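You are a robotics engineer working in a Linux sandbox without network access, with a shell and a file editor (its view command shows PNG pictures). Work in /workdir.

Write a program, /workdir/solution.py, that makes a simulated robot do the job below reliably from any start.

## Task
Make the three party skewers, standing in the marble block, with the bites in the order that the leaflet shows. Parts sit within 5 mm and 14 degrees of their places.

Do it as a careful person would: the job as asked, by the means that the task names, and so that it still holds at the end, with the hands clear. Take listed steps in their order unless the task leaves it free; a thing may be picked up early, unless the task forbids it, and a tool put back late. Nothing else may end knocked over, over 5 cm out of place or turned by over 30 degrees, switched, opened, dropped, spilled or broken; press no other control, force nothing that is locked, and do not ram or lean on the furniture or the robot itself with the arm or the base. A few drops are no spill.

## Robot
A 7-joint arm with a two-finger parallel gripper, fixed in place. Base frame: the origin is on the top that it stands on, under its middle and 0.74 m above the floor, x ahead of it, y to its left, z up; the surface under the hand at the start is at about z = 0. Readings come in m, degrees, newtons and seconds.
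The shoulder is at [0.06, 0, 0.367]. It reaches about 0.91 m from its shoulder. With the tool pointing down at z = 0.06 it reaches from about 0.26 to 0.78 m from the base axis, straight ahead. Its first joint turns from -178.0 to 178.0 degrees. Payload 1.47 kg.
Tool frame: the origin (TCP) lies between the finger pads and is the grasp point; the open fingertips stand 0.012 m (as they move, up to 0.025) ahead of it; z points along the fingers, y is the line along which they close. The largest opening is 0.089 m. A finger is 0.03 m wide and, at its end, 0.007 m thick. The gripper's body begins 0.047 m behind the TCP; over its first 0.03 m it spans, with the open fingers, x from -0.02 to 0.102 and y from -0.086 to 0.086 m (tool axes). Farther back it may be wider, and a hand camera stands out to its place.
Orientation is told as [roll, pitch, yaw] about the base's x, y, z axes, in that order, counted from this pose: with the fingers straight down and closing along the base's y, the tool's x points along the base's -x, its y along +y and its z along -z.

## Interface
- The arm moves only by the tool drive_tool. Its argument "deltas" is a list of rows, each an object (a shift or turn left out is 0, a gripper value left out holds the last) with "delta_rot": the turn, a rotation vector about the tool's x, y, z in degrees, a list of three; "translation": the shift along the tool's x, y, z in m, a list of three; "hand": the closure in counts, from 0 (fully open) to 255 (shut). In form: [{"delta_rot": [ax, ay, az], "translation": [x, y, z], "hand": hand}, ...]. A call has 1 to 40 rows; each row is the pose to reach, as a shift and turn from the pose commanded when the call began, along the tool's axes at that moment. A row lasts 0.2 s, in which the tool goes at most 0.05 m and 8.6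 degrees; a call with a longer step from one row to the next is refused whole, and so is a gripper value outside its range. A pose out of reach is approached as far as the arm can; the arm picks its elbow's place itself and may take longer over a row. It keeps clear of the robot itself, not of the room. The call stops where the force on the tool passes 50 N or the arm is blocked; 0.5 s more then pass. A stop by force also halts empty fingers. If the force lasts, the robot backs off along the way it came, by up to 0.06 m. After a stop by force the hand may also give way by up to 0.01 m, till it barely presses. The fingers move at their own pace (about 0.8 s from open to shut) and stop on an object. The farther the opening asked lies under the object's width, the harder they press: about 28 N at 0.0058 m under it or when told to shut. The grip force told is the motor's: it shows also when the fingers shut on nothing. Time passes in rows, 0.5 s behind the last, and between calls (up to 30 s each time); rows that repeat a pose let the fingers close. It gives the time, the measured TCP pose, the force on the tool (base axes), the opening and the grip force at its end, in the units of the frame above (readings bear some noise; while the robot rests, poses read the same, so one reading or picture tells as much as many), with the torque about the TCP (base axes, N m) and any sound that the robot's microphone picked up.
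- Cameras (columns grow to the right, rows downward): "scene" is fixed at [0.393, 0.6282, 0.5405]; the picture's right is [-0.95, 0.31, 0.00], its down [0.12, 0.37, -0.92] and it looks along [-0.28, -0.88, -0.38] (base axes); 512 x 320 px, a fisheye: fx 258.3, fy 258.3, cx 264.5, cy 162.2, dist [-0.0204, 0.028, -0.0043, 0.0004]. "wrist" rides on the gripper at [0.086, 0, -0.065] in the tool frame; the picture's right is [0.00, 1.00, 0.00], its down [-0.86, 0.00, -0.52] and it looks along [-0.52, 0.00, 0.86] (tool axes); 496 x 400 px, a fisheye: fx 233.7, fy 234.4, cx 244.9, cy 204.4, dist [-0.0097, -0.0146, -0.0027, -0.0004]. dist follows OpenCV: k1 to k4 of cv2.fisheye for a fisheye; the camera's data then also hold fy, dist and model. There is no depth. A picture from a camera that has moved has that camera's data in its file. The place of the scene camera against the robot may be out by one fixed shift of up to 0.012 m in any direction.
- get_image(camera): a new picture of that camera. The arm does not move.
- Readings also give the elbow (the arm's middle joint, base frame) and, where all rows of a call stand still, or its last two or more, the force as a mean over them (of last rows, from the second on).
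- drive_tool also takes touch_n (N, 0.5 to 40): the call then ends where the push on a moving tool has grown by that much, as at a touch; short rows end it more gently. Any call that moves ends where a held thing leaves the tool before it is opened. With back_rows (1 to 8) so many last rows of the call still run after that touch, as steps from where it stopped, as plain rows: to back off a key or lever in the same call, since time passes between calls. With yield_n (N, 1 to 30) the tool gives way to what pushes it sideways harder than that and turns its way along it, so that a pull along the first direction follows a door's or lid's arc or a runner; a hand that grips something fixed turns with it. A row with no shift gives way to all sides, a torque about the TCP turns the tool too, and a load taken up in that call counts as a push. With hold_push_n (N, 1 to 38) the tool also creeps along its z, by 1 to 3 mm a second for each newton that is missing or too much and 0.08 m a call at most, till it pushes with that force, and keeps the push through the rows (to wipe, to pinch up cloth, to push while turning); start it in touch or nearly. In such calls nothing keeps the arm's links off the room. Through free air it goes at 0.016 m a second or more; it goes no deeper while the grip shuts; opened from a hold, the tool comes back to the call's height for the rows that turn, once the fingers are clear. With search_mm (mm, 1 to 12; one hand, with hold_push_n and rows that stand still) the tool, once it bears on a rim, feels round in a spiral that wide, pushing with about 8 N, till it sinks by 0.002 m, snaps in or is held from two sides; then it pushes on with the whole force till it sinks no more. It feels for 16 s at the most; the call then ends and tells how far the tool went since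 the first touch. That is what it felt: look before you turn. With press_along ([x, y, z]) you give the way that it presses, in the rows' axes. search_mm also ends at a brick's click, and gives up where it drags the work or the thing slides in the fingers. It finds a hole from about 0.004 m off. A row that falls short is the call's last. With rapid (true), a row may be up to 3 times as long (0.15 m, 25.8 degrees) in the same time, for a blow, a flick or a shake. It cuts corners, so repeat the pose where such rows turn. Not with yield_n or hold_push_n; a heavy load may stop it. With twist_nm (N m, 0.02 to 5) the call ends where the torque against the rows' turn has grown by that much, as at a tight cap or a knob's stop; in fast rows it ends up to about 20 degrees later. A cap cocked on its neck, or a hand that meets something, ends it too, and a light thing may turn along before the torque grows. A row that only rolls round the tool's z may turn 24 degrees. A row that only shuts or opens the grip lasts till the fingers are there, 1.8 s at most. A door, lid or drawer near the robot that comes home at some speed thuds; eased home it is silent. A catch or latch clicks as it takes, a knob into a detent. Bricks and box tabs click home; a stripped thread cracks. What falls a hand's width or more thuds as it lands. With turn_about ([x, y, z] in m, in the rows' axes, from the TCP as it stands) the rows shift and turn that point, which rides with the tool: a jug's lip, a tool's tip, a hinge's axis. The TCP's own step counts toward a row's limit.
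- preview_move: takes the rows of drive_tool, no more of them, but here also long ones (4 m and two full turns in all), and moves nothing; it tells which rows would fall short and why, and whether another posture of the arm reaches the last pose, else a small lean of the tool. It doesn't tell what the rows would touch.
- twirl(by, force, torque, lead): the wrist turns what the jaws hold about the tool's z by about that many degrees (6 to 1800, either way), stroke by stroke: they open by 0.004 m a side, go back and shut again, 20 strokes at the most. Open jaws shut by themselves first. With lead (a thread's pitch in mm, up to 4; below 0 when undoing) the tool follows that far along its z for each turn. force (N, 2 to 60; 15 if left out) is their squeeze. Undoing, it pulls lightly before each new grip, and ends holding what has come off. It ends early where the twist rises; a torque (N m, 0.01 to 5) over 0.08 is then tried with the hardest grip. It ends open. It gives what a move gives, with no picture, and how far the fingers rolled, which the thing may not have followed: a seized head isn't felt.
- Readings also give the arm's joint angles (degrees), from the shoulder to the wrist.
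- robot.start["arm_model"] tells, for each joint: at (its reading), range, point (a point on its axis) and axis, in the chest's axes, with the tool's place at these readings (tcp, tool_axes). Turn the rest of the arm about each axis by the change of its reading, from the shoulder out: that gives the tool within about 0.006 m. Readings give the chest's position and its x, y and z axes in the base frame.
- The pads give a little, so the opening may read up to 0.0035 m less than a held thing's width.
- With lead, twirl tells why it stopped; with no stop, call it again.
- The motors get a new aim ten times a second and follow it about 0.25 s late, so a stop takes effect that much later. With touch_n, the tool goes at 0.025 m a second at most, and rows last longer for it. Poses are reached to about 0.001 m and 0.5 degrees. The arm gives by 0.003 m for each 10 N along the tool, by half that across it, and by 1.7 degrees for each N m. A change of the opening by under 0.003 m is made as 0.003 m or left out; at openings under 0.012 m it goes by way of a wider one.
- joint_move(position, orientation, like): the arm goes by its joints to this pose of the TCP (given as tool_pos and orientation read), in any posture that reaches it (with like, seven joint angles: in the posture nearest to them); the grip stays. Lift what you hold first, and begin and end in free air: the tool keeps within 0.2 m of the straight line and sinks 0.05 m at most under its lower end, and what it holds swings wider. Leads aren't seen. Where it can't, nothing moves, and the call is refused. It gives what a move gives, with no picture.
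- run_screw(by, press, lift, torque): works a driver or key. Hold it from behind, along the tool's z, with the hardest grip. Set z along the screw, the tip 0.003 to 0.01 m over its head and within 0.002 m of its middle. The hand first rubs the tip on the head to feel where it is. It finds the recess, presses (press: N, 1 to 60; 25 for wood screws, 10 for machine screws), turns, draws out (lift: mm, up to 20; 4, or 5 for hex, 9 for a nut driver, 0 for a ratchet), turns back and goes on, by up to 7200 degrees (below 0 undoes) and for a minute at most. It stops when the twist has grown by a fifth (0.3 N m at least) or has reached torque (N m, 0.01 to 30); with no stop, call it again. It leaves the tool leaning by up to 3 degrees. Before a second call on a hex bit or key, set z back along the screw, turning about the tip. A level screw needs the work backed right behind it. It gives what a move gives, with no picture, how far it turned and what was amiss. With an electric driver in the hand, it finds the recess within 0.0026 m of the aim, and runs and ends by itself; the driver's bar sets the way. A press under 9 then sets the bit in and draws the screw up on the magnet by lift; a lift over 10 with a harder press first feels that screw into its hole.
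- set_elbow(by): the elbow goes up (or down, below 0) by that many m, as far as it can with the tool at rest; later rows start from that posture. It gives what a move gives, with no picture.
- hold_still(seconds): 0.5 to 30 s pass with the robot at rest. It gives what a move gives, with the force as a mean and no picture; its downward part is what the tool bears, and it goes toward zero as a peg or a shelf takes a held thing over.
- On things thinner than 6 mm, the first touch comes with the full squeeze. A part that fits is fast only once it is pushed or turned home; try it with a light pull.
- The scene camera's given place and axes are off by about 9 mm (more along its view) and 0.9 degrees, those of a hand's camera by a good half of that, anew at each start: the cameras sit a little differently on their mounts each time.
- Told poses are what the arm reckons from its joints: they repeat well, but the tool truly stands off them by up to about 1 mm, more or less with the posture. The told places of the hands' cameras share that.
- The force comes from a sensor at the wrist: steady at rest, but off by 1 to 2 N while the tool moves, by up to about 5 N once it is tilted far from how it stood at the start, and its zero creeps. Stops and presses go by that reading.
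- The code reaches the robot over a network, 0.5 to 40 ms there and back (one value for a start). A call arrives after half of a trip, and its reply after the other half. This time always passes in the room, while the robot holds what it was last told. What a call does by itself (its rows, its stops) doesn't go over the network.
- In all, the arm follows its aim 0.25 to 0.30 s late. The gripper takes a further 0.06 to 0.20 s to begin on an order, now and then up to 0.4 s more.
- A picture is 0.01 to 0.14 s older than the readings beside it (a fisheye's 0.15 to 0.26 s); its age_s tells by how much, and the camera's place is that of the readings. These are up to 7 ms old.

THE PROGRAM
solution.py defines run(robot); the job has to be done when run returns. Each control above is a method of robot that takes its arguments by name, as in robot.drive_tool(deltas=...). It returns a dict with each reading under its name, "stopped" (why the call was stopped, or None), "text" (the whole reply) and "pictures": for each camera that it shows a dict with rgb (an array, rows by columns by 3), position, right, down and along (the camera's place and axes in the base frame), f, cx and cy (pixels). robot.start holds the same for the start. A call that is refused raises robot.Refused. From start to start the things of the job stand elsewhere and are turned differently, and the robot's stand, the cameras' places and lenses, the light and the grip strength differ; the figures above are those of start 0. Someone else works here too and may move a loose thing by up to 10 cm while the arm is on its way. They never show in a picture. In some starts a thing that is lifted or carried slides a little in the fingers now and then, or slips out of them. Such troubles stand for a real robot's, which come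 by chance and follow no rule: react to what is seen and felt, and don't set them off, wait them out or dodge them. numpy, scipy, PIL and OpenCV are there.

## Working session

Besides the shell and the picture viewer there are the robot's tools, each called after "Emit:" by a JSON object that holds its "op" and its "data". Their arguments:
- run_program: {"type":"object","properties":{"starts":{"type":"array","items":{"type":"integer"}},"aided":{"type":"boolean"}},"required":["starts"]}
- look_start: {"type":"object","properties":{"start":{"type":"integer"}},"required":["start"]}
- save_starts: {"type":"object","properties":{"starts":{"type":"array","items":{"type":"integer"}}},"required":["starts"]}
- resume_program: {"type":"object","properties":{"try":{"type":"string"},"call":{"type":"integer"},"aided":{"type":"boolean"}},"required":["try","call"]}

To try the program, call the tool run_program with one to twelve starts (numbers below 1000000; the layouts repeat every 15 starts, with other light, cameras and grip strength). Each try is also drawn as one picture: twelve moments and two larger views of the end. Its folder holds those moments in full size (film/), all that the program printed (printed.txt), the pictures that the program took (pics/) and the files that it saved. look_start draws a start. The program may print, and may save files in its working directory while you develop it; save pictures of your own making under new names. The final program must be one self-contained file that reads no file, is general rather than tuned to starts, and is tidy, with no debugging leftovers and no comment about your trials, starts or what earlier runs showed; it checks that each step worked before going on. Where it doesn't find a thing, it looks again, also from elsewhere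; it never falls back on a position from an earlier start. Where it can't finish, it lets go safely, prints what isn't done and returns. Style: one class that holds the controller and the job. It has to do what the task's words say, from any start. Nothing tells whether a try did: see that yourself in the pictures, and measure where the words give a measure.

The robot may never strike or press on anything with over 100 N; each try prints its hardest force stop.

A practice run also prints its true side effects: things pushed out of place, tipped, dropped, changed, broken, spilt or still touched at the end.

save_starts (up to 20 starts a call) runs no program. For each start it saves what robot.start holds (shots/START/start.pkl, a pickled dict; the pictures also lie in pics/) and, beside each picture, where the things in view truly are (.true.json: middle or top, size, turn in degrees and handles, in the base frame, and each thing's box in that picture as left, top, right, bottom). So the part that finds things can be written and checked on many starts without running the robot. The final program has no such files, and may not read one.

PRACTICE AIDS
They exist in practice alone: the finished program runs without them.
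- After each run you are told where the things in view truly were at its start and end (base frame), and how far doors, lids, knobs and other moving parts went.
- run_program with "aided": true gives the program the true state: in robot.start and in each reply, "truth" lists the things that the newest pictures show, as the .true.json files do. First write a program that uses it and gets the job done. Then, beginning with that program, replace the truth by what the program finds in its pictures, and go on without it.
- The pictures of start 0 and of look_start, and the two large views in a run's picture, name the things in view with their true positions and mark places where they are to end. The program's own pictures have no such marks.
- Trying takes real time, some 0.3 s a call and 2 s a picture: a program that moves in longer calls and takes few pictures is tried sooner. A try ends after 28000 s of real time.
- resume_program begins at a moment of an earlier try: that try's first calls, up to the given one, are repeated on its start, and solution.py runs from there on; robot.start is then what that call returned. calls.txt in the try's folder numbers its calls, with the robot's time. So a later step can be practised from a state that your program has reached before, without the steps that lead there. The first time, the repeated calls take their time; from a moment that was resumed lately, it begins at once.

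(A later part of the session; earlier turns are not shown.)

```bash
cd /workdir; cat dev/p0.py dev/p1.py
```

```text
"""Makes three party skewers in the marble block, with the bites in the order that the leaflet shows.

All seeing is done with the wrist camera, whose place on the hand is first measured against the block. Things are found
by their colour and measured by fitting their outlines to the edges in the pictures. The picks are stood in the block,
then the bites are threaded on layer by layer, and each is checked in a picture. What has been moved or has slipped out
of the fingers is searched for and taken up again.

Lengths are in metres and angles in degrees, in the base frame unless tool axes are named. A thing is a record with
its `kind`, its `centre` and its `frame`, a matrix whose columns are its own axes.
"""
from itertools import product
from types import SimpleNamespace as Record

import cv2
import numpy as np
from scipy.optimize import least_squares
from scipy.sparse.csgraph import dijkstra
from scipy.spatial.transform import Rotation

AHEAD, LEFT, UP = np.eye(3)
FLAT = np.array([1.0, 1.0, 0.0])
ALL_SIDES = np.arange(0, 360, 30)

# The hand, in tool axes, and the heights that it works at.
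TOOL_DOWN = np.diag([-1.0, 1.0, -1.0])
FULL_OPENING, FINGERTIP, FINGER_HALF_WIDTH, PALM = 0.0887, 0.025, 0.015, -0.047
CAMERA_IN_TOOL = np.array([0.086, 0.0, -0.065])
CAMERA_SIGHT = np.array([-0.516, 0.0, 0.857])
SURVEY_HEIGHT, HIGHEST = 0.33, 0.35

# The kit. A size is a width and a height.
TRAY_HALF = np.array([0.11, 0.14, 0.0])
TRAY_FLOOR, TRAY_RIM = 0.004, 0.011
HOLDER_HALF = np.array([0.085, 0.015, 0.0])
HOLDER_TOP, HOLDER_PITCH = 0.018, 0.06
BLOCK_HALF = np.array([0.105, 0.0375, 0.016])
BLOCK_TOP, VEIN_STEP = 0.032, 0.001
HOLE_PITCH, HOLE_RADIUS, HOLE_FLOOR = 0.0702, 0.0064, 0.008
PICK_LENGTH, GUARD_TOP, HANDLE_WIDTH = 0.14, 0.04, 0.012
PICK_TIP = HOLE_FLOOR + PICK_LENGTH
PICK_RISES = np.array([-6, 0, 6, 12, 19, 27, 35, 43, 51, 59, 66, 73, 80, 87])
SIZES = {"cheddar": (0.023, 0.020), "salami": (0.030, 0.016), "cucumber": (0.033, 0.016),
         "tomato": (0.028, 0.023), "mozzarella": (0.028, 0.022), "olive": (0.021, 0.021),
         "pick": (0.004, PICK_LENGTH)}
BORES = {"cheddar": 0.0065, "salami": 0.0075, "cucumber": 0.0075, "tomato": 0.008, "mozzarella": 0.008, "olive": 0.008}
ROUND = ("tomato", "mozzarella", "olive")

# Colours: a tray's redness and yellowness against the table, and each bite's hue, depth of colour and paleness.
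TRAY_TINT = np.array([-0.23, -0.31])
COLOURS = {"cheddar": (20, 1.65, 0.1), "salami": (3, 0.72, 0.15), "cucumber": (93, 1.0, 0.66),
           "tomato": (2, 1.35, 0.1), "mozzarella": (41, 0.5, 1.35), "olive": (68, 0.28, 0.15)}
CUCUMBER_RIND = (100, 0.08, 0.04)

# The leaflet, its drawing of the finished block, and the inks of the bites there as parts of the paper's white.
LEAFLET_HALF = np.array([0.21, 0.15, 0.0])
LEAFLET_SLOPE = 60.5
DRAWN_SCALE, DRAWN_SLANT = 0.4, 0.1
PRINTED = {"cheddar": (0.63, 0.36, 0.18), "salami": (0.38, 0.18, 0.17), "cucumber": (0.22, 0.26, 0.18),
           "tomato": (0.6, 0.19, 0.17), "mozzarella": (0.74, 0.72, 0.67), "olive": (0.37, 0.35, 0.19)}
ORDERS = list(product(PRINTED, repeat=4))

# The opening to ask for, so that a thing is held and not dented.
SQUEEZES = {"cheddar": 0.0205, "salami": 0.0267, "cucumber": 0.0292, "tomato": 0.0229, "mozzarella": 0.0227,
            "olive": 0.0169, "pick": 0.0}

# Ways to hold a thing: how far off its middle (across the fingers, along its axis), how much wider the fingers open,
# how far they reach below it, and what the planner charges for it. The tilts of a thing in the hand have charges too,
# and so has the detour of setting it down to take it afresh.
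GRASP_LEANS = (30, 0, 38, 10, 20, -10, -20, -30, -38, 50, -50, 60)
BITE_HOLDS = [Record(across=across, along=0, play=play, dip=dip, cost=cost) for across, play, dip, cost in (
    (None, 0.014, 0.02, 0), (0, 0.009, 0.02, 9), (0.007, 0.008, 0.02, 12), (-0.007, 0.008, 0.02, 12),
    (0.011, 0.006, 0.02, 20), (-0.011, 0.006, 0.02, 20), (None, 0.006, 0.009, 20), (0, 0.006, 0.003, 22))]
PICK_HOLDS = [Record(across=0, along=along, play=play, dip=dip, cost=cost) for along, play, dip, cost in (
    (0.042, 0.02, 0.02, 0), (0.008, 0.02, 0.02, 5), (0.042, 0.011, 0.02, 12), (0.025, 0.011, 0.02, 12),
    (-0.005, 0.016, 0.02, 12), (0.042, 0.011, 0.006, 18), (0.02, 0.011, 0.006, 20), (-0.054, 0.012, 0.02, 0),
    (-0.048, 0.008, 0.003, 8))]
BITE_TILTS = {-60: 14, -38: 6, -30: 4, -20: 5, -10: 7, 0: 7, 10: 6, 20: 3, 30: 0, 38: 1, 50: 5, 60: 7, 78: 12}
PICK_TILTS = {-60: 14, -35: 6, -20: 3, -10: 1.5, 0: 0, 10: 0.5, 20: 1.5, 30: 2.5, 60: 7, 90: 14}
DETOUR = 30

# The steps by which a hole or a tip is felt for, and how often a thing is tried.
PROBES = [(0, 0), (0, 1), (0, -1), (1, 0), (-1, 0), (2, 0), (-2, 0), (1, 1), (-1, -1), (1, -1), (-1, 1)]
ATTEMPTS = 12


# Geometry

def altered(record, **changes):
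    return Record(**{**vars(record), **changes})


def turn(axis, degrees):
    """The rotation about a unit axis, for one angle or many."""
    cross = np.cross(np.eye(3), axis)
    angle = np.radians(degrees)[..., None, None]
    return np.eye(3) + np.sin(angle) * cross + (1 - np.cos(angle)) * (cross @ cross)


def compass(heading):
    return turn(UP, heading) @ AHEAD


def heading_of(vector):
    return np.degrees(np.arctan2(vector[..., 1], vector[..., 0]))


def wrap(degrees, period=360.0):
    return (degrees + period / 2) % period - period / 2


def fan(heading, *spreads):
    """A heading, and those that lie the given angles to either side of it."""
    return heading + np.r_[0, np.outer(spreads, [-1, 1]).ravel()]


def length(vector):
    return np.linalg.norm(vector, axis=-1)


def attitude(heading, tilt):
    """Tool axes with the camera's side facing `heading` and raised by `tilt`."""
    return turn(UP, np.add(heading, 180.0)) @ TOOL_DOWN @ turn(LEFT, tilt)


def leaning(axis):
    """The axes of a thing whose own z lies along `axis` and whose y is level."""
    return turn(UP, heading_of(axis)) @ turn(LEFT, np.degrees(np.arccos(np.clip(axis[..., 2], -1, 1))))


def upright(thing):
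    return thing.frame[2, 2] > 0.985


def seating(thing, axes):
    """By how much a thing's axis leans along the fingers' faces, and how far it is twisted out of them, in degrees."""
    axis = axes.T @ thing.frame[:, 2]
    if thing.kind != "pick" and axis[2] > 0:
        axis = -axis
    twist = np.degrees(np.arcsin(min(abs(axis[1]), 1)))
    if thing.kind == "cheddar" and upright(thing):
        twist = abs(wrap(heading_of(axes[:, 1]) - heading_of(thing.frame[:, 1]), 90))
    return round(np.degrees(np.arctan2(axis[0], -axis[2]))), twist


def box(centre, half, axes=np.eye(3)):
    return np.asarray(centre, float), np.asarray(half, float), axes


def block_at(centre, frame):
    return Record(kind="block", centre=centre * FLAT, frame=frame)


def bounds(thing):
    width, height = SIZES[thing.kind]
    return box(thing.centre, np.maximum([width / 2, width / 2, height / 2], 0.006), thing.frame)


def distance_from(boxes, points):
    """How far each point lies outside the nearest box; negative inside."""
    least = np.full(points.shape[:-1], np.inf)
    for centre, half, axes in boxes:
        beyond = np.abs((points - centre) @ axes) - half
        least = np.minimum(least, length(np.maximum(beyond, 0)) + np.minimum(beyond.max(-1), 0))
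    return least


def floor_height(floors, points):
    """How high the top lies that a thing at each of these points would rest on."""
    tops = [floor[1][2] * (distance_from([floor], points * FLAT) <= 0) for floor in floors]
    return np.max([np.zeros(points.shape[:-1])] + tops, 0)


def hand_spheres(opening):
    """Spheres (x, y, z, radius) that cover the hand and wrist, in tool axes."""
    side = [(x, opening / 2 + 0.004, z, 0.0045) for x in (-0.011, 0, 0.011) for z in (0.021, 0.011)]
    side += [(x, opening / 2 + 0.008, z, 0.008) for x in (-0.008, 0.008) for z in (-0.001, -0.015)]
    side += [(x, opening / 2 + 0.022, z, 0.011) for x in (-0.005, 0.005) for z in (-0.025, -0.04)]
    side += [(x, y, -0.06, 0.013) for x in (-0.01, 0.01) for y in (0.008, 0.024, 0.04)]
    side += [(0, opening / 2 + 0.033, -0.06, 0.01), (0, 0.027, -0.085, 0.029), (0, 0.018, -0.115, 0.035),
             (-0.046, 0.012, -0.092, 0.017), (-0.046, 0.012, -0.114, 0.017)]
    middle = [(0, 0, -0.085, 0.029), (0.05, 0, -0.118, 0.009), (0.067, 0, -0.104, 0.009), (0.089, 0, -0.081, 0.023)]
    middle += [(0, 0, z, 0.044) for z in (-0.15, -0.19, -0.23, -0.255)]
    return np.array(side + [(x, -y, z, r) for x, y, z, r in side] + middle)

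# Pictures

def project(view, points):
    """The pixels at which the fisheye shows the points."""
    local = (points - view.eye) @ view.axes
    radius = length(local[..., :2]) + 1e-9
    angle = np.arctan2(radius, local[..., 2])
    bent = angle * np.polyval(view.lens, np.minimum(angle, 1.3) ** 2)
    return local[..., :2] * (bent / radius)[..., None] * view.focus + view.middle


def mounted(view, mount):
    """The view with its camera shifted and turned, in the camera's own axes."""
    spin = Rotation.from_rotvec(mount[3:]).as_matrix()
    return altered(view, eye=view.eye + view.axes @ mount[:3], axes=view.axes @ spin)


def make_view(picture, mount, hand):
    """A picture with its camera's place, put right by `mount`, and a mask of what the spheres of `hand` leave free."""
    told = Rotation.from_matrix(np.array([picture["right"], picture["down"], picture["along"]]).T)
    view = Record(eye=np.array(picture["position"]), axes=told.as_matrix(), rgb=np.float32(picture["rgb"]),
                  focus=np.array([picture["f"], picture["fy"]]), middle=np.array([picture["cx"], picture["cy"]]),
                  lens=[*picture["dist"][::-1], 1])
    view = mounted(view, mount)
    height, width = view.rgb.shape[:2]
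    view.free = np.zeros((height, width), np.float32)
    cv2.circle(view.free, (width // 2, height // 2), width // 2 - 10, 1, -1)
    view.free[height * 7 // 8:] = 0
    for pixel, sphere in zip(project(view, hand[:, :3]), hand):
        radius = 2 + view.focus[0] * sphere[3] / length(sphere[:3] - view.eye)
        cv2.circle(view.free, np.int32(pixel).tolist(), int(radius), 0, -1)
    view.edges = [edge_map(view.rgb, blur) for blur in (1.3, 0.5)]
    return view


def edge_map(rgb, blur):
    """Products of the picture's slopes, at twice its size, from which the contrast across any line follows."""
    grey = rgb.mean(2)
    vivid = cv2.resize(2 * rgb - grey[..., None], None, fx=2, fy=2, interpolation=cv2.INTER_CUBIC)
    vivid = cv2.GaussianBlur(vivid, (0, 0), 2 * blur)
    right, down = (cv2.Scharr(vivid, -1, dx, 1 - dx) * (0.5 + blur) / 16 for dx in (1, 0))
    light = cv2.resize(cv2.GaussianBlur(grey, (0, 0), 4), None, fx=2, fy=2) + 30
    return np.dstack([(right ** 2).sum(2), (down ** 2).sum(2), (right * down).sum(2)]) / light[..., None] ** 2


def sample(image, pixels):
    flat = np.float32(pixels).reshape(-1, pixels.shape[-2], 2)
    return cv2.remap(image, flat, None, cv2.INTER_LINEAR).reshape(pixels.shape[:-1] + image.shape[2:])


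def mean_over(image, region):
    """For each pixel, the image's mean over a region round it."""
    return cv2.filter2D(image, -1, np.float32(region / region.sum()), borderType=cv2.BORDER_CONSTANT)


def tint(rgb):
    """Redness, yellowness and brightness on scales that the light only shifts."""
    red, green, blue = np.moveaxis(np.log(rgb + 4), -1, 0)
    return np.stack([red - green, green - blue, green], -1)


def patch(centre, axes, half, step):
    """A grid of points on the plane of the first two axes."""
    across, along = (np.arange(-round(h / step), round(h / step) + 1) * step for h in half)
    return centre + across[None, :, None] * axes[:, 0] + along[:, None, None] * axes[:, 1]


# Outlines

def circle(radius, height=0.0, count=24):
    return compass(np.arange(count) * 360 / count) * radius + UP * height


def shape(kind, standing=False):
    """The convex parts of a thing as points, and its sharp rims with the way each faces, in its own axes."""
    corners = np.array([[1, 1, 0], [-1, 1, 0], [-1, -1, 0], [1, -1, 0]])
    if kind == "block":
        top = corners * BLOCK_HALF + UP * BLOCK_TOP
        holes = [(circle(HOLE_RADIUS, BLOCK_TOP) + AHEAD * HOLE_PITCH * slot, UP) for slot in (-1, 0, 1)]
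        return [np.vstack([top, top * FLAT])], [(top, UP)] + holes
    if kind == "hole":
        return [], [(circle(HOLE_RADIUS, BLOCK_TOP), UP)]
    if kind == "tray":
        return [corners * TRAY_HALF + UP * TRAY_RIM], []
    if kind == "holder":
        top = corners * HOLDER_HALF + UP * HOLDER_TOP
        return [np.vstack([top, top * FLAT + UP * TRAY_FLOOR])], [(top, UP)]
    if kind == "leaflet":
        return [(corners + LEFT) * LEAFLET_HALF @ turn(AHEAD, LEAFLET_SLOPE).T], []
    if kind == "pick":
        foot, guard = (HOLDER_TOP - TRAY_FLOOR) * standing - PICK_LENGTH / 2, GUARD_TOP - PICK_LENGTH / 2
        parts = ([(0.002, guard), (0.002, 0.06)], [(0.009, guard - 0.0005), (0.009, guard)],
                 [(0.0057 if standing else 0.0037, foot), (0.0057, foot + 0.004), (0.0057, guard)])
        return [np.vstack([circle(*ring) for ring in part]) for part in parts], []
    radius, half = np.array(SIZES[kind]) / 2
    if kind in ROUND:
        levels = np.sin(np.linspace(-1.1, 1.1, 9))
        rings = [circle(radius * np.sqrt(1 - level ** 2), half * level / levels[-1]) for level in levels]
    else:
        rings = [(corners * radius if kind == "cheddar" else circle(radius)) + UP * z for z in (-half, half)]
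    bore = BORES[kind] / 2
    rims = [(circle(bore, half), UP), (circle(bore, -half), -UP)]
    return [np.vstack(rings)], rims + ([] if kind in ROUND else [(rings[0], -UP), (rings[1], UP)])


def outline(view, thing):
    """Points along the edges that a thing shows, and the pixel and the way across the edge at each."""
    parts, rims = shape(thing.kind, upright(thing) and thing.centre[2] < HOLDER_TOP + PICK_LENGTH / 2)
    loops = []
    for part in parts:
        points = thing.centre + part @ thing.frame.T
        local = (points - view.eye) @ view.axes
        hull = cv2.convexHull(np.float32(local[:, :2] / np.maximum(local[:, 2:], 0.01)), returnPoints=False)
        loops.append(points[hull[:, 0]])
    for rim, facing in rims:
        points = thing.centre + rim @ thing.frame.T
        sight = view.eye - points.mean(0)
        if sight @ thing.frame @ facing > 0.15 * length(sight):
            loops.append(points)
    points, ahead = [], []
    for loop in loops:
        loop = np.vstack([loop, loop[:1]])
        run = np.r_[0, np.cumsum(length(np.diff(project(view, loop), axis=0)))]
        stations = np.linspace(0, run[-1], int(np.clip(run[-1] / 2, 12, 90)), endpoint=False)
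        for found, shift in ((points, 0), (ahead, 0.2)):
            found.append(np.stack([np.interp(stations + shift, run, column) for column in loop.T], 1))
    points = np.vstack(points)
    pixels = project(view, points)
    across = (project(view, np.vstack(ahead)) - pixels) @ [[0, 1], [-1, 0]]
< truncated lines 314-421 >
...e hand and the block's on the table, and how many pixels each sighting is off."""
    marks = patch(UP * BLOCK_TOP, np.eye(3), (0.09, 0.03), 0.03).reshape(-1, 3)[::2]
    seen = np.array([project(view, block.centre + marks @ block.frame.T) for view, block in zip(views, sightings)])

    def misses(guess):
        points = guess[6:9] * FLAT + marks @ turn(UP, guess[8]).T
        return np.array([project(mounted(view, guess[:6]), points) for view in views]) - seen

    middling = sightings[len(sightings) // 2]
    guess = np.r_[np.zeros(6), middling.centre[:2], heading_of(middling.frame[:, 0])]
    for scale in (8, 1):
        guess = least_squares(lambda x: np.r_[misses(x).ravel(), x[:3] / 0.02, x[3:6] / 0.04], guess,
                              loss="cauchy", f_scale=scale, x_scale="jac").x
    return guess[:6], block_at(guess[6:9], turn(UP, guess[8])), length(misses(guess)).mean(1)


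def read_recipe(view, leaflet):
    """How badly each order of four bites fits each skewer in the leaflet's drawing of the finished block."""
    step, face = 0.0005, leaflet.frame @ turn(AHEAD, LEAFLET_SLOPE)
    pixels = project(view, patch(leaflet.centre + face @ (LEAFLET_HALF * LEFT), face, LEAFLET_HALF[:2], step))
    free, ink = sample(view.free, pixels), sample(view.rgb, pixels)
    ink /= cv2.blur(cv2.morphologyEx(cv2.blur(ink, (9, 9)), cv2.MORPH_CLOSE, np.ones((101, 101))), (41, 41)) + 1
    right, up, _ = np.moveaxis(patch(np.zeros(3), np.eye(3), (0.05, 0.05), step), -1, 0)
    up = up + DRAWN_SLANT * right
    drawn = (np.abs(right) < 0.044) & (np.abs(up) < 0.011)
    around = (np.abs(right) < 0.05) & (np.abs(up) < 0.016) & ~drawn
    pitch = DRAWN_SCALE * HOLE_PITCH
    stacks = (np.abs(wrap(right, pitch)) < 0.004) & (np.abs(right) < 0.04) & (np.abs(up - 0.027) < 0.015)
    dark, vivid = np.clip(1 - ink.max(2), 0, 0.7), np.ptp(ink, axis=2)
    means = [mean_over(image * free, region)
             for image, region in ((dark, drawn), (dark, around), (vivid, stacks), (1, stacks | drawn))]
    score = (means[0] - means[1] + means[2]) * (means[3] > 0.99)
    row, column = np.unravel_index(score.argmax(), score.shape)
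    heights = DRAWN_SCALE * np.array([[SIZES[kind][1] for kind in order] for order in ORDERS]) + 0.0004
    levels = (heights.cumsum(1)[..., None] - heights[..., None] * [0.35, 0.5, 0.65]).reshape(len(ORDERS), -1)
    printed = np.repeat([[PRINTED[kind] for kind in order] for order in ORDERS], 3, 1)
    ink, costs = cv2.blur(ink, (11, 1)), []
    for offset in (-pitch, 0, pitch):
        rows = row + (0.0112 + levels - DRAWN_SLANT * offset) / step + np.arange(-2, 3)[:, None, None]
        seen = sample(ink, np.stack([np.full_like(rows, column + offset / step), rows], -1))
        costs.append(length(np.sqrt(seen) - np.sqrt(printed)).mean(2).min(0))
    return np.array(costs) if score.max() > 0.55 else None


def best_recipe(costs):
    """The three orders that fit best and use every kind of bite twice, and by how much they beat the next."""
    fits = []
    for picks in product(*costs.argsort(1)[:, :25]):
        orders = [ORDERS[k] for k in picks]
        if sorted(sum(orders, ())) == sorted(2 * list(PRINTED)):
            fits.append((costs[range(3), picks].sum(), orders))
    fits = sorted(fits) + [(costs.min(1).sum() + 0.1, None)] * 2
    return fits[0][1], fits[1][0] - fits[0][0]


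def find_trays(view, block):
    """The trays near the block, oblongs bluer than the table round it, and their colour, which serves as white."""
    step, trays = 0.006, []
    grid = patch(block.centre + UP * TRAY_RIM, np.eye(3), (0.55, 0.55), step)
    pixels = project(view, grid)
    free, colour = sample(view.free, pixels), tint(sample(view.rgb, pixels))
    beside = (np.abs((grid - block.centre) @ block.frame) < BLOCK_HALF + [0.03, 0.08, 1]).all(2)
    colour -= np.median(colour[beside & (free > 0.5)], 0)
    blue = free * (np.clip(2.2 - length(colour[..., :2] - TRAY_TINT) / 0.1, 0, 1) * (colour[..., 2] > -0.5) - 0.4)
    offsets, scores = patch(np.zeros(3), np.eye(3), (0.21, 0.21), step), []
    for heading in range(0, 180, 6):
        beyond = (np.abs(offsets @ turn(UP, heading)) - TRAY_HALF)[..., :2].max(2)
        inside, ring = beyond < 0, (beyond > 0) & (beyond < 0.025)
        scores.append(mean_over(blue, inside) - mean_over(blue, ring))
    scores = np.array(scores)
    for _ in range(2):
        heading, row, column = np.unravel_index(scores.argmax(), scores.shape)
        tray = Record(kind="tray", centre=grid[row, column] - UP * TRAY_RIM, frame=turn(UP, 6 * heading))
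        tray = fit_twice([view], tray, on_table(0.02, 5), on_table(0.006, 2, 0.008))
        inner = project(view, patch(tray.centre, tray.frame, TRAY_HALF[:2] * 0.9, 0.01))
        shown = sample(view.free, inner) > 0.5
        if scores.max() > 0.35 and tray.support > 0.45 and shown.mean() > 0.65:
            tray.centre, tray.colour = tray.centre * FLAT, np.median(tint(sample(view.rgb, inner))[shown], 0)
            trays.append(tray)
        scores[:, length(grid - grid[row, column]) < 0.25] = -1
    return trays


def colour_misfit(view, centre, white):
    """For each kind of bite, how unlike it the spot round `centre` is in hue, depth of colour and paleness."""
    spot = project(view, centre + np.vstack([circle(radius) for radius in (0.005, 0.007, 0.009)]))
    ring = project(view, centre + circle(0.028))
    light = np.median(sample(view.rgb, ring)[:, 1]) + 4
    red, green, blue = ((sample(view.rgb, spot) + 4) / light / np.exp([white[0], 0, -white[1]])).T ** 2.2
    chroma = np.array([np.percentile(red - green, 65), np.percentile(green - blue, 65)])
    seen = np.array([heading_of(chroma), np.log(length(chroma) + 0.01), np.median(blue)])
    misfits = {kind: length((seen - [hue, np.log(depth), pale]) / [8, 0.3, 0.25])
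               for kind, (hue, depth, pale) in COLOURS.items()}
    hue, depth, pale = CUCUMBER_RIND
    misfits["cucumber"] = min(misfits["cucumber"], length((seen - [hue, np.log(depth), pale]) / [16, 0.4, 0.06]))
    return misfits


def find_spots(view, reach):
    """Places on the table where something of a bite's size differs in colour from all that is round it."""
    step, sight = 0.002, view.axes[:, 2]
    grid = patch(view.eye + sight * (0.016 - view.eye[2]) / sight[2], np.eye(3), (reach, reach), step)
    pixels = project(view, grid)
    free, colour = sample(view.free, pixels), tint(sample(view.rgb, pixels)) * np.float32([2, 2, 0.8])
    free *= length(grid - view.eye) < 1.6 * view.eye[2]
    inner, outer = cv2.GaussianBlur(colour, (0, 0), 0.005 / step), cv2.GaussianBlur(colour, (0, 0), 0.003 / step)
    shifts = np.int32(np.round(circle(0.024, count=10)[:, :2] / step))
    contrast = np.sort([length(inner - np.roll(outer, shift, (0, 1))) for shift in shifts], 0)[1]
    contrast = cv2.GaussianBlur(contrast, (0, 0), 1.5) * cv2.erode(free, np.ones((21, 21)))
    peaks = (contrast > 0.13) & (contrast == cv2.dilate(contrast, np.ones((15, 15))))
    return grid[peaks]


def bore_shade(views, bite, bores):
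    """For many directions of a bite's bore, how much darker its mouth looks in the pictures than the food round it."""
    frames, shade = leaning(bores), 0.0
    for view in views:
        facing = bores @ (view.eye - bite.centre) / length(view.eye - bite.centre)
        mouths = bite.centre + bores * np.sign(facing)[:, None] * SIZES[bite.kind][1] / 2
        inner, outer = (project(view, mouths[:, None] + circle(radius, count=12) @ frames.swapaxes(1, 2))
                        for radius in (0.0015, 0.006))
        dark, light = (np.log(sample(view.rgb, ring)[..., :2].max(2) + 4) for ring in (inner, outer))
        weight = np.clip(np.abs(facing) / 0.3 - 1, 0, 1) * sample(view.free, inner).min(1)
        shade = shade + weight * np.tanh(2 * (np.percentile(light, 30, axis=1) - dark.mean(1)))
    return shade


def find_attitude(views, bite):
    """A bite that may have tipped over, with the attitude that pictures from several sides show."""
    for reach in (0.008, 0.003):
        bite = fit(views, bite, on_table(reach, 0, reach))
    bores = np.concatenate([turn(UP, np.arange(0, 360, 8)) @ turn(LEFT, lean) @ UP for lean in range(2, 100, 8)])
    shades, frames, guesses = bore_shade(views, bite, bores), [bite.frame], []
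    for _ in range(3):
        frames.append(leaning(bores[shades.argmax()]))
        shades[np.abs(bores @ frames[-1][:, 2]) > 0.9] = -np.inf
    for frame in frames:
        guess = altered(bite, frame=frame)
        for reach in (0.004, 0.002):
            guess = fit(views, guess, any_way(guess, reach))
        guess.shade = bore_shade(views, guess, guess.frame[None, :, 2])[0]
        guesses.append(guess)
    return max(guesses, key=lambda guess: guess.support + 0.2 * guess.shade)


def ridge(left, middle, right):
    """From 0 to 1, how much a colour stands out from those on both sides of it."""
    left, right = (middle - left) * np.float32([1.5, 1.5, 1]), (middle - right) * np.float32([1.5, 1.5, 1])
    strength = np.maximum(np.sqrt(np.maximum((left * right).sum(-1), 0)) - length(left - right) / 4 - 0.03, 0)
    return strength / (strength + 0.08)


def find_streaks(view, grid, screens):
    """Thin straight streaks of about a pick's length over a square grid, each as its middle and direction."""
    pixels, size, streaks = project(view, grid), len(grid), []
    sights = np.linspace(grid[::6, ::6], 0.4 * grid[::6, ::6] + 0.6 * view.eye, 12)
    unscreened = cv2.resize(np.float32(distance_from(screens, sights).min(0) >= 0.004), (size, size))
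    flat = np.dstack([tint(sample(view.rgb, pixels)), sample(view.free, pixels) * unscreened])
    for heading in range(0, 180, 4):
        spin = cv2.getRotationMatrix2D((size // 2, size // 2), heading, 1)
        turned = cv2.blur(cv2.warpAffine(flat, spin, (size, size)), (7, 1))
        sides = [np.roll(turned, shift, 0) for shift in (-4, 0, 4)]
        line = cv2.blur(ridge(*(side[..., :3] for side in sides)) * sides[0][..., 3] * sides[2][..., 3], (45, 1))
        line -= 0.7 * cv2.dilate(np.maximum(np.roll(line, 80, 1), np.roll(line, -80, 1)), np.ones((5, 1)))
        for row, column in np.argwhere((line > 0.15) & (line == cv2.dilate(line, np.ones((15, 41))))):
            offset = np.array([column - size // 2, row - size // 2, 0]) * length(grid[0, 1] - grid[0, 0])
            middle = grid[size // 2, size // 2] + turn(UP, heading) @ offset
            streaks.append((line[row, column], middle, compass(heading)))
    kept = []
    for _, middle, along in sorted(streaks, key=lambda streak: -streak[0]):
        if len(kept) < 12 and all(length(middle - other) > 0.02 for other, _ in kept):
            kept.append((middle, along))
    return kept


def pick_support(views, feet, rods, white):
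    """For many picks, given by their feet and directions, how clearly the pictures show rod and brown handle."""
    marks = []
    for handle, start, end, radius in ((False, 0.05, 0.135, 0.002), (True, 0.004, 0.034, 0.006)):
        points = feet[:, None] + rods[:, None] * np.linspace(start, end, 10)[:, None]
        total, count = 0.0, 0.0
        for view in views:
            side, distance = np.cross(rods, feet - view.eye)[:, None], length(points - view.eye)
            shift = side * ((radius + 0.01 * distance) / length(side))[..., None]
            pixels = [project(view, points + shift * k) for k in (-1, 0, 1)]
            colours = [tint(sample(view.rgb, spot)) - white for spot in pixels]
            brown = np.clip((colours[1][..., 0] - 0.2) / 0.15, 0, 1)
            shown = sample(view.free, pixels[1]) * (length(side) > 0.25 * distance)
            fitting = brown * (0.3 + ridge(*colours)) if handle else (1 - brown / 2) * ridge(*colours)
            total, count = total + (shown * fitting).sum(1), count + shown.sum(1)
        marks.append(total / np.maximum(count, 15))
    return marks[0] * marks[1]


def find_pick(views, around, white, floors, sockets, screens, earlier=()):
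    """The likeliest pick that stands, leans or lies round a place, clear of the screens.

    The guard of a standing pick hides much of its handle, so its outline alone may vouch for it.
    """
    feet = patch(around * FLAT, np.eye(3), (0.2, 0.2), 0.0025).reshape(-1, 3)
    feet = feet[length((feet[:, None] - sockets) * FLAT).min(1) > 0.008]
    feet = np.vstack([feet + UP * floor_height(floors, feet)[:, None], sockets])
    groups = [(feet, np.tile(UP, (len(feet), 1)))]
    grid = patch(around * FLAT + UP * 0.012, np.eye(3), (0.27, 0.27), 0.0015)
    for view in views:
        for middle, along in find_streaks(view, grid, screens):
            sights = middle + along * np.arange(-0.13, 0.13, 0.004)[:, None] - view.eye
            heights = floor_height(floors, view.eye + sights) + HANDLE_WIDTH / 2
            feet = view.eye + sights * ((heights - view.eye[2]) / sights[:, 2])[:, None]
            normal = np.cross(along, view.eye - middle)
            rods = turn(normal / length(normal), np.r_[PICK_RISES, 180 - PICK_RISES]) @ along
            groups.append((np.repeat(feet, len(rods), 0), np.tile(rods, (len(feet), 1))))
    guesses = []
    for feet, rods in groups:
        centres = feet + rods * PICK_LENGTH / 2
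        guards, tips = feet + rods * GUARD_TOP, feet + rods * PICK_LENGTH
        possible = (guards[:, 2] > floor_height(floors, guards) + 0.007) & (tips[:, 2] > floor_height(floors, tips))
        apart = distance_from(screens, centres + rods * np.array([-0.05, -0.01, 0.03])[:, None, None]).max(0) > 0.006
        marks = pick_support(views, feet, rods, white) * apart * possible
        best = marks.argmax()
        guesses.append(Record(kind="pick", centre=centres[best], frame=leaning(rods[best]), likeness=marks[best]))
    guesses = sorted(guesses, key=lambda pick: -pick.likeness)[:4] + list(earlier)
    guesses = [fit_twice(views, pick, leeway_of(pick, 0.006), leeway_of(pick, 0.002)) for pick in guesses]
    for pick in guesses:
        rod = pick.frame[None, :, 2]
        pick.likeness = pick_support(views, pick.centre - rod * PICK_LENGTH / 2, rod, white)[0]
    pick = max(guesses, key=lambda pick: pick.support + pick.likeness)
    return altered(pick, likeness=max(pick.likeness, upright(pick) * (pick.support - 0.1)))


def find_holder(views, trays):
    """The picks' holder: the brownest strip that runs across a tray."""
    guesses = []
    for view, tray in product(views, trays):
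        grid = patch(tray.centre + UP * HOLDER_TOP, tray.frame, (HOLDER_HALF[0], TRAY_HALF[1] - 0.02), 0.002)
        pixels = project(view, grid)
        brown = sample(view.free, pixels) * (tint(sample(view.rgb, pixels)) - tray.colour)[..., :2].min(2).clip(0, 0.4)
        strips = np.convolve(brown.mean(1), np.ones(15) / 15, "same")
        guesses.append((strips.max(), grid[strips.argmax()].mean(0) * FLAT, tray.frame))
    _, centre, frame = max(guesses, key=lambda guess: guess[0])
    return fit(views, Record(kind="holder", centre=centre, frame=frame), on_table(0.012, 3))
```

```bash
cd /workdir; cat dev/p2.py
```

```text
class Setback(Exception):
    """A step did not work out; the job looks again and takes it up anew."""


class SkewerMaker:
    """The controller and the job: what is known of the room, how the arm gets about in it, and the steps."""

    def __init__(self, robot):
        self.robot = robot
        model, chest = robot.start["arm_model"], np.array(robot.start["chest position"])
        self.joint_axes = np.array(model["axis"]) / length(model["axis"])[:, None]
        self.joint_points = np.array(model["point"]) + chest
        self.joint_zero, self.joint_range = np.array(model["at"]), np.array(model["range"])
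        self.zero_tcp = np.array(model["tcp"]) + chest
        self.zero_axes = Rotation.from_matrix(np.array(model["tool_axes"]).T).as_matrix()
        self.shoulder = self.joint_points[0]
        self.read(robot.start)
        self.aim, self.aim_axes = self.tcp, self.axes
        self.random, self.attempt = np.random.default_rng(0), 0
        self.mount, self.white, self.veins, self.recipe = np.zeros(6), None, None, None
        self.block = self.leaflet = self.holder = self.held = self.last_contact = self.let_go_at = None
        self.trays, self.loose, self.keep_out, self.ruled_out = [], [], [], []
        self.skewers = [[], [], []]

    # The room

    def hole(self, slot):
        return self.block.centre + self.block.frame[:, 0] * HOLE_PITCH * (slot - 1)

    def stack_top(self, slot):
        return HOLE_FLOOR + GUARD_TOP + sum(SIZES[kind][1] for kind in self.skewers[slot][1:])

    def seat(self, kind, slot):
        """Where the middle of the next thing for a slot is to end."""
        return self.hole(slot) + UP * ((HOLE_FLOOR if kind == "pick" else self.stack_top(slot)) + SIZES[kind][1] / 2)

    def sockets(self):
        """Where the foot of a pick is that stands in the holder or in a free hole of the block."""
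        middle, pitch = self.holder.centre + UP * TRAY_FLOOR, self.holder.frame[:, 0] * HOLDER_PITCH
        free = [self.hole(slot) + UP * HOLE_FLOOR for slot in range(3) if not self.skewers[slot]]
        return np.array([middle - pitch, middle, middle + pitch] + free)

    def floors(self):
        """Boxes whose tops things can lie on, the highest first."""
        parts = [(self.block, BLOCK_HALF, BLOCK_TOP), (self.holder, HOLDER_HALF, HOLDER_TOP)]
        parts += [(tray, TRAY_HALF, TRAY_FLOOR) for tray in self.trays]
        return [box(part.centre * FLAT, half * FLAT + UP * top, part.frame) for part, half, top in parts if part]

    def rims(self):
        return [box(tray.centre + tray.frame @ (side * way * (TRAY_HALF - 0.004)),
                    TRAY_HALF * (1 - way) + 0.004 * way + UP * TRAY_RIM, tray.frame)
                for tray in self.trays for way in (AHEAD, LEFT) for side in (1, -1)]

    def fixtures(self):
        """Boxes round the robot's stand, the leaflet, the walls and the shelf; an unplaced shelf may be on any side."""
        found = [box([0, 0.0345, 0.085], [0.138, 0.173, 0.017]), box([0, 0.02, 0.035], [0.12, 0.14, 0.04]),
                 box([-0.105, 0.167, 0.5], [0.035, 0.035, 0.5]), box(self.shoulder * [1, 1, 0.7], [0.058, 0.058, 0.18])]
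        if self.leaflet:
            foot, flat = self.leaflet.centre, self.leaflet.frame
            slope = flat @ turn(AHEAD, LEAFLET_SLOPE)
            found += [box(foot + slope @ [0, 0.155, -0.029], [0.213, 0.155, 0.03], slope),
                      box(foot + flat @ [0, 0.15, 0.1], [0.22, 0.06, 0.1], flat),
                      box(foot + flat @ [0, 1.195, 0], [3, 1, 2], flat),
                      box(foot + flat @ [1.66, 0, 0], [1, 3, 2], flat),
                      box(foot + flat @ [0, 0.85, 1.2], [3, 1, 0.5], flat)]
        else:
            found += [box(compass(side) * 1.25 + UP * 1.2, [1, 3, 0.5], turn(UP, side)) for side in range(0, 360, 90)]
        return found

    def skewer_boxes(self, skip=None):
        return [box(self.hole(slot), [half, half, top], self.block.frame)
                for slot in range(3) if self.skewers[slot] and slot is not skip
                for half, top in ((0.004, PICK_TIP), (0.015, self.stack_top(slot)))]

    def obstacles(self, skip=None):
        """Boxes round all that stands in the room but `skip`, a thing or a slot."""
        found = self.fixtures() + self.rims() + self.keep_out + self.skewer_boxes(skip)
        found += [floor for floor in self.floors() if floor[1][2] > TRAY_FLOOR]
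        return found + [bounds(thing) for thing in self.loose if thing is not skip]

    # Kinematics and planning

    def forward(self, joints):
        axes, shift = np.tile(np.eye(3), (len(joints), 1, 1)), np.zeros((len(joints), 3))
        points, pivots = [], []
        for j in range(7):
            points.append(axes @ self.joint_points[j] + shift)
            pivots.append(axes @ self.joint_axes[j])
            axes = axes @ turn(self.joint_axes[j], joints[:, j] - self.joint_zero[j])
            shift = points[-1] - axes @ self.joint_points[j]
        return axes @ self.zero_tcp + shift, axes @ self.zero_axes, np.stack(points, 1), np.stack(pivots, 1)

    def inverse(self, tcp, axes, joints=None):
        """Joint angles for many poses at once, elbow up, and whether each pose is reached."""
        steps = 10
        if joints is None:
            bearing = heading_of(tcp - 0.25 * axes[:, :, 2] - self.shoulder)
            joints, steps = np.tile([0.0, 20, 0, 120, 0, 50, 0], (len(tcp), 1)), 24
            joints[:, 0] = bearing
            joints[:, 6] = wrap(bearing - heading_of(axes[:, :, 1]) - 90)
        for left in range(steps, 0, -1):
            now, now_axes, points, pivots = self.forward(joints)
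            error = np.c_[tcp - now, 0.1 * np.cross(now_axes, axes, axis=1).sum(2)]
            effect = np.concatenate([np.cross(pivots, now[:, None] - points), 0.2 * pivots], 2)
            solve = effect @ np.linalg.inv(effect.swapaxes(1, 2) @ effect + 2e-5 * np.eye(6))
            change = -0.3 * (left > 10) * np.radians(joints) * (np.arange(7) == 2)
            change += np.einsum("nij,nj->ni", solve, error - np.einsum("nij,ni->nj", effect, change))
            change /= np.maximum(1, np.abs(change).max(1) / 0.3)[:, None]
            joints = np.clip(joints + np.degrees(change), *self.joint_range.T)
        return joints, length(error) < 3e-4

    def clearance(self, joints, spheres, obstacles, fingers_low=False):
        """Least distance of the hand and forearm from the table and the obstacles, for many postures."""
        tcp, axes, points, _ = self.forward(joints)
        hand = tcp[:, None] + spheres[..., :3] @ axes.swapaxes(1, 2)
        forearm = np.linspace(points[:, 3], points[:, 4], 4, axis=1)
        gaps = []
        for centres, radii in ((hand, spheres[..., 3]), (forearm, np.array([0.05, 0.055, 0.055, 0.05]))):
            over_table = np.where(fingers_low & (radii < 0.012), 1.0, centres[..., 2] - TRAY_RIM)
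            gaps.append((np.minimum(over_table, distance_from(obstacles, centres)) - radii).min(1))
        return np.minimum(*gaps)

    def rate(self, tcp, axes, rise, spheres, skip=None):
        """Cost (infinite if unfit) and upper posture of straight strokes that end at the given poses."""
        upper, reached = self.inverse(tcp + rise, axes)
        cost, joints, obstacles = np.where(reached, 0.0, np.inf), upper.copy(), self.obstacles(skip)
        spheres = np.broadcast_to(spheres, (len(tcp), *spheres.shape[-2:]))
        for part in (1, 0.8, 0.6, 0.4, 0.2, 0) if np.any(rise) else (0,):
            alive = np.isfinite(cost)
            if not alive.any():
                break
            joints[alive], reached = self.inverse((tcp + rise * part)[alive], axes[alive], joints[alive])
            posture = joints[alive]
            margin = np.minimum(posture - self.joint_range[:, 0], self.joint_range[:, 1] - posture).min(1)
            gap = self.clearance(posture, spheres[alive], obstacles, fingers_low=np.any(rise))
            strain = (np.maximum(25 - margin, 0) / 10) ** 2 + (np.maximum(0.025 - gap, 0) / 0.01) ** 2
            strain += (posture[:, 4] / 80) ** 2 + (posture[:, 2] / 20) ** 2
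            strain += (np.maximum(55 - posture[:, 3], 0) / 20) ** 2 + 8 * (gap < 0.003)
            possible = reached & (margin > 6) & (posture[:, 3] > 25) & (gap > (0.0005 if np.any(rise) else 0.015))
            cost[alive] = np.maximum(cost[alive], np.where(possible, strain, np.inf))
        return cost + max(self.attempt - 1, 0) * self.random.uniform(0, 2, len(cost)), upper

    def plan_place(self, kind, slot, grip, tilt):
        """Best attitude and posture for bringing a held thing down at a slot, and how low it can be led."""
        swings = np.arange(0, 360, 90 if kind == "cheddar" else 15)
        axes = self.block.frame @ attitude(swings, tilt)
        low, height = self.seat(kind, slot)[2], SIZES[kind][1]
        if kind != "pick" and abs(grip[0] + (grip[2] - PALM) * np.tan(np.radians(tilt))) < 0.03:
            low = max(low, PICK_TIP - (grip[2] - PALM - 0.006) / np.cos(np.radians(tilt)))
        top = (BLOCK_TOP + 0.04 if kind == "pick" else PICK_TIP + 0.024) + height / 2
        for low in np.linspace(low, low if kind == "pick" else max(low, PICK_TIP - height), 3):
            cost, joints = self.rate(self.hole(slot) + UP * low - axes @ grip, axes, UP * (top - low),
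                                     hand_spheres(SIZES[kind][0] + 0.012), slot)
            if cost.min() < 12:
                break
        cost += np.abs(wrap(swings - 90, 180)) / 20
        best = cost.argmin()
        return Record(cost=cost[best], axes=axes[best], joints=joints[best], low=low)

    @staticmethod
    def grasp(thing, axes, hold, floors):
        """A way of holding a thing, as deep as the table lets the fingers go, and what it costs (infinite if it slips).

        `grip` is the thing's middle in tool axes, `tilt` its lean in the hand, or None if it lies askew there.
        """
        kind, (tilt, twist), rise = thing.kind, seating(thing, axes), axes[2]
        across = -0.007 * np.clip(rise[0] / 0.5, -1, 1) if hold.across is None else hold.across
        spot, by_handle = thing.centre + thing.frame[:, 2] * hold.along, hold.along < GUARD_TOP - PICK_LENGTH / 2
        dip = min(spot[2] - floor_height(floors, spot) - 0.0018, hold.dip)
        depth = max(FINGERTIP + (dip - FINGER_HALF_WIDTH * abs(rise[0]) - across * rise[0]) / rise[2], 0.015)
        width = np.ptp(shape(kind)[0][2 if by_handle else 0] @ thing.frame.T @ axes[:, 1])
        grasp = Record(axes=axes, grip=[across, 0, depth] - axes.T @ thing.frame[:, 2] * hold.along,
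                       opening=width + hold.play, squeeze=SQUEEZES[kind], tilt=None, cost=DETOUR + 10)
        if by_handle and twist < 8:
            grasp.squeeze = HANDLE_WIDTH / 2
        elif twist < {"cheddar": 31, "pick": 8, "tomato": 8, "mozzarella": 8}.get(kind, 16):
            tilts = PICK_TILTS if kind == "pick" else BITE_TILTS
            grasp.tilt = tilt
            grasp.cost = twist / 2 + np.interp(tilt, list(tilts), list(tilts.values()), DETOUR, DETOUR)
        elif twist > 59 and kind != "pick":
            grasp.squeeze = SIZES[kind][1] - 0.0028
        elif kind in ROUND:
            grasp.squeeze += width - SIZES[kind][0]
        else:
            grasp.cost = np.inf
        caught_aslant = kind == "pick" and dip >= 0.004 and abs(rise[0]) * FINGER_HALF_WIDTH <= dip + 0.003
        if depth > FINGERTIP + 0.0005 and not caught_aslant:
            grasp.cost = np.inf
        return grasp

    def plan_grasp(self, thing, slot):
        """The best way to take a thing, or None; one that does not lead straight to the slot counts as a detour."""
        best, places, floors = Record(cost=np.inf), {}, self.floors()
        headings = heading_of(thing.frame[:, 1]) + np.arange(0, 360, 15)
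        for hold, lean in product(PICK_HOLDS if thing.kind == "pick" else BITE_HOLDS, GRASP_LEANS):
            limit = best.cost - hold.cost - 2
            grasps = [self.grasp(thing, axes, hold, floors) for axes in attitude(headings, lean) if limit > 0]
            grasps = [grasp for grasp in grasps if grasp.cost < limit]
            if not grasps:
                continue
            axes = np.array([grasp.axes for grasp in grasps])
            tcp = np.array([thing.centre - grasp.axes @ grasp.grip for grasp in grasps])
            hands = np.array([hand_spheres(grasp.opening) for grasp in grasps])
            strains, postures = self.rate(tcp, axes, -0.06 * axes[:, :, 2], hands, thing)
            for grasp, strain, joints in zip(grasps, strains, postures):
                if np.isfinite(strain) and grasp.cost < DETOUR:
                    key = (grasp.tilt, hold.across, hold.along)
                    place = places[key] = places.get(key) or self.plan_place(thing.kind, slot, grasp.grip, grasp.tilt)
                    grasp.cost += min(place.cost + np.abs(joints - place.joints).max() / 150, DETOUR)
                grasp.cost += strain + hold.cost
                if grasp.cost < best.cost:
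                    best = altered(grasp, joints=joints, rise=-0.06 * grasp.axes[:, 2])
        return best if np.isfinite(best.cost) else None

    def plan_set_down(self):
        """Where and how to put the held thing down in the open, on a tray and upright if that can be done, or None."""
        held = self.held
        spots = [patch(tray.centre, tray.frame, (0.06, 0.09), 0.03) for tray in self.trays]
        spots.append(patch(self.block.centre - 0.11 * self.leaflet.frame[:, 1], self.leaflet.frame, (0.09, 0.03), 0.03))
        spots = np.vstack([spot.reshape(-1, 3) for spot in spots])
        spots[:, 2] = floor_height(self.floors(), spots)
        space = distance_from(self.obstacles(), spots + UP * 0.01)
        awkward = np.abs(length((spots - self.shoulder) * FLAT) - 0.42) * 20
        awkward += 200 * np.maximum(0.055 - space, 0) + 3 * (spots[:, 2] == 0)
        spots, headings = spots[awkward.argsort()[:8]], np.arange(0, 360, 15)
        poses = [turn(UP, headings) @ held.taken_with] + [attitude(headings, lean) for lean in (0, 30)]
        if held.tilt is not None and held.kind != "pick":
            poses = [attitude(headings, lean) for lean in np.clip(held.tilt, [-50, -38], [50, 38])] + poses
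        for axes in poses:
            frame, fingers = axes[0] @ held.in_hand, hand_spheres(self.opening)
            height = max(-(np.vstack(shape(held.kind)[0]) @ frame[2]).min(),
                         0.001 - ((fingers[:, :3] - held.grip) @ axes[0, 2] - fingers[:, 3]).min())
            centres, axes = np.repeat(spots + UP * height, len(axes), 0), np.tile(axes, (len(spots), 1, 1))
            cost, joints = self.rate(centres - axes @ held.grip, axes, UP * 0.06, hand_spheres(self.opening + 0.014))
            afresh = attitude(heading_of(axes @ held.in_hand[:, 2]), -38)
            later, _ = self.rate(centres + UP * 0.02, afresh, UP * 0.06, fingers)
            best = (cost + np.minimum(later, 15) + np.arange(len(cost)) / 100).argmin()
            if cost[best] < 15:
                return Record(centre=centres[best], axes=axes[best], joints=joints[best])
        return None

    def load_spheres(self):
        """Spheres round the hand and what it holds, in tool axes, with room for a pick to slide down."""
        spheres, held = hand_spheres(self.opening), self.held
        if held is None:
            return spheres
        if held.kind == "pick":
            rod = [(*(held.grip + held.in_hand[:, 2] * along), 0.009) for along in np.arange(-0.086, 0.07, 0.0149)]
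            return np.vstack([spheres, rod])
        return np.vstack([spheres, [*held.grip, SIZES[held.kind][0] / 2]])

    def waypoints(self, ends):
        """Two postures, and others that a way between them might pass: higher, nearer the base or in between."""
        tcp, axes, _, _ = self.forward(ends)
        lifts, pulls = np.array([(0.05, 0), (0.1, 0), (0.16, 0), (0.03, 0.3), (0.1, 0.3), (0.16, 0.5), (0.25, 1)]).T
        stops = list(ends)
        for end, place, pose in zip(ends, tcp, axes):
            comfort = self.shoulder * FLAT + compass(heading_of(place - self.shoulder)) * 0.38 + UP * place[2]
            places = place + np.outer(pulls, comfort - place) + np.outer(np.minimum(lifts, HIGHEST - place[2]), UP)
            joints, reached = self.inverse(places, np.tile(pose, (len(places), 1, 1)), np.tile(end, (len(places), 1)))
            stops += list(joints[reached])
        between = np.linspace(*ends, 5)[1:-1]
        places, poses, _, _ = self.forward(between)
        joints, reached = self.inverse(places * FLAT + np.linspace(*tcp, 5)[1:-1] * UP, poses, between)
        folded = [[0, lean, 0, bend, 0, 180 + lean - bend, 0] for lean, bend in ((5, 140), (-10, 130), (-5, 115))]
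        return np.vstack([stops, joints[reached], ends.mean(0) * [1, 0, 0, 0, 0, 0, 1] + folded])

    def route(self, goal):
        """Postures that lead to `goal` through free air, or None."""
        spheres, obstacles = self.load_spheres(), self.obstacles()
        ends = np.array([self.joints, goal])
        tcp, end_gaps, stops = self.forward(ends)[0], self.clearance(ends, spheres, obstacles), self.waypoints(ends)
        effort = np.abs(stops[:, None] - stops).max(2) + 20
        checked = set()
        while True:
            way = self.cheapest(effort)
            legs = [leg for leg in zip(way, way[1:]) if leg not in checked] if way else []
            if not legs:
                return way and list(stops[way[1:]])
            for a, b in legs:
                path = np.linspace(stops[a], stops[b], int(np.abs(stops[b] - stops[a]).max() / 1.5) + 2)
                places = self.forward(path)[0]
                wanted = np.min([gap - 0.002 + 0.1 * length(places - end) for gap, end in zip(end_gaps, tcp)], 0)
                gaps = self.clearance(path, spheres, obstacles)
                lack = (np.minimum(wanted, 0.025) - gaps).max()
                unfit = lack > 0.012 or gaps.min() < min(0.006, end_gaps.min() - 0.002)
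                effort[a, b] += np.inf if unfit else 2e4 * max(lack, 0)
                checked.add((a, b))

    @staticmethod
    def cheapest(effort):
        """The cheapest chain of stops from stop 0 to stop 1."""
        _, before = dijkstra(effort, indices=0, return_predecessors=True)
        way = [1]
        while before[way[0]] >= 0:
            way.insert(0, before[way[0]])
        return way if way[0] == 0 else None

    # Motion

    def read(self, reply):
        self.stopped = reply.get("stopped")
        self.tcp = np.array(reply["tool_pos"])
        self.axes = Rotation.from_euler("xyz", reply["orientation"], degrees=True).as_matrix() @ TOOL_DOWN
        self.joints = np.array(reply["joint angles"])
        self.opening, self.grip_force = reply["grip_width"], reply["gripper_force"]

    def release(self):
        """Note that the held thing leaves the hand here."""
        self.last_contact = self.let_go_at = self.tcp + self.axes @ self.held.grip
        self.held, self.ruled_out = None, []

    def feel_grip(self):
        """Raise a setback if the fingers have closed to where the held thing should keep them from."""
        held = self.held
        if held and (self.opening < 0.002 or self.opening < held.squeeze + 0.0007 and self.grip_force < 1):
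            self.release()
            if held.kind == "pick":
                self.keep_out = [box(self.last_contact * FLAT, [0.08, 0.08, BLOCK_TOP + PICK_LENGTH])]
            raise Setback(f"the {held.kind} is not in the fingers")

    def false_alarm(self):
        """Whether the last move was stopped for a lost load that is still there."""
        if not self.stopped or "left the tool" not in self.stopped:
            return False
        self.aim, self.aim_axes = self.tcp, self.axes
        self.read(self.robot.hold_still(seconds=1.0))
        self.feel_grip()
        return True

    def drive(self, tcp, axes=None, step=0.02, **stops):
        """Move along a straight line and tell whether the end was reached."""
        axes = self.aim_axes if axes is None else axes
        for _ in range(4):
            shift = self.aim_axes.T @ (tcp - self.aim)
            spin = Rotation.from_matrix(self.aim_axes.T @ axes).as_rotvec(degrees=True)
            count = int(np.clip(np.ceil(max(length(shift) / step, length(spin) / 6)), 1, 39))
            rows = [{"translation": (shift * k / count).tolist(), "delta_rot": (spin * k / count).tolist()}
                    for k in range(1, count + 1)]
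            self.read(self.robot.drive_tool(deltas=rows + rows[-1:], **stops))
            if not self.false_alarm():
                break
        arrived = not self.stopped and length(self.tcp - tcp) < 0.004
        part = 1 if arrived else np.clip((self.tcp - self.aim) @ (tcp - self.aim) / (shift @ shift + 1e-12), 0, 1)
        self.aim = self.aim + part * (tcp - self.aim)
        self.aim_axes = self.aim_axes @ Rotation.from_rotvec(part * spin, degrees=True).as_matrix()
        if length(self.aim - self.tcp) > 0.004:
            self.aim, self.aim_axes = self.tcp, self.axes
        self.feel_grip()
        return arrived

    def set_opening(self, width):
        counts = int(np.clip(round(255 * (1 - width / FULL_OPENING)), 0, 255))
        self.read(self.robot.drive_tool(deltas=[{"hand": counts}]))

    def swing(self, joints, splits=3):
        """One leg by the joints; a leg that the robot refuses is done in shorter parts."""
        (tcp,), (axes,), _, _ = self.forward(joints[None])
        orientation = Rotation.from_matrix(axes @ TOOL_DOWN).as_euler("xyz", degrees=True)
        pose = {"position": tcp.tolist(), "orientation": orientation.tolist(), "like": joints.tolist()}
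        try:
            for _ in range(4):
                self.read(self.robot.joint_move(**pose))
                if not self.false_alarm():
                    break
        except self.robot.Refused:
            short = np.abs(joints - self.joints).max() < 30
            if splits and not short:
                self.swing((self.joints + joints) / 2, splits - 1)
                self.swing(joints, splits - 1)
            elif not (short and self.drive(tcp, axes)):
                raise Setback("the arm does not get there")
            return
        if self.stopped or length(self.tcp - tcp) > 0.01:
            self.aim, self.aim_axes = self.tcp, self.axes
            raise Setback(self.stopped or "the arm fell short")
        self.aim, self.aim_axes = tcp, axes
        self.feel_grip()

    def travel(self, goal):
        """Go to a posture round all that is known to stand in the way."""
        stops = self.route(goal)
        if not stops:
            raise Setback("there is no free way")
        for joints in stops:
            self.swing(joints)
```

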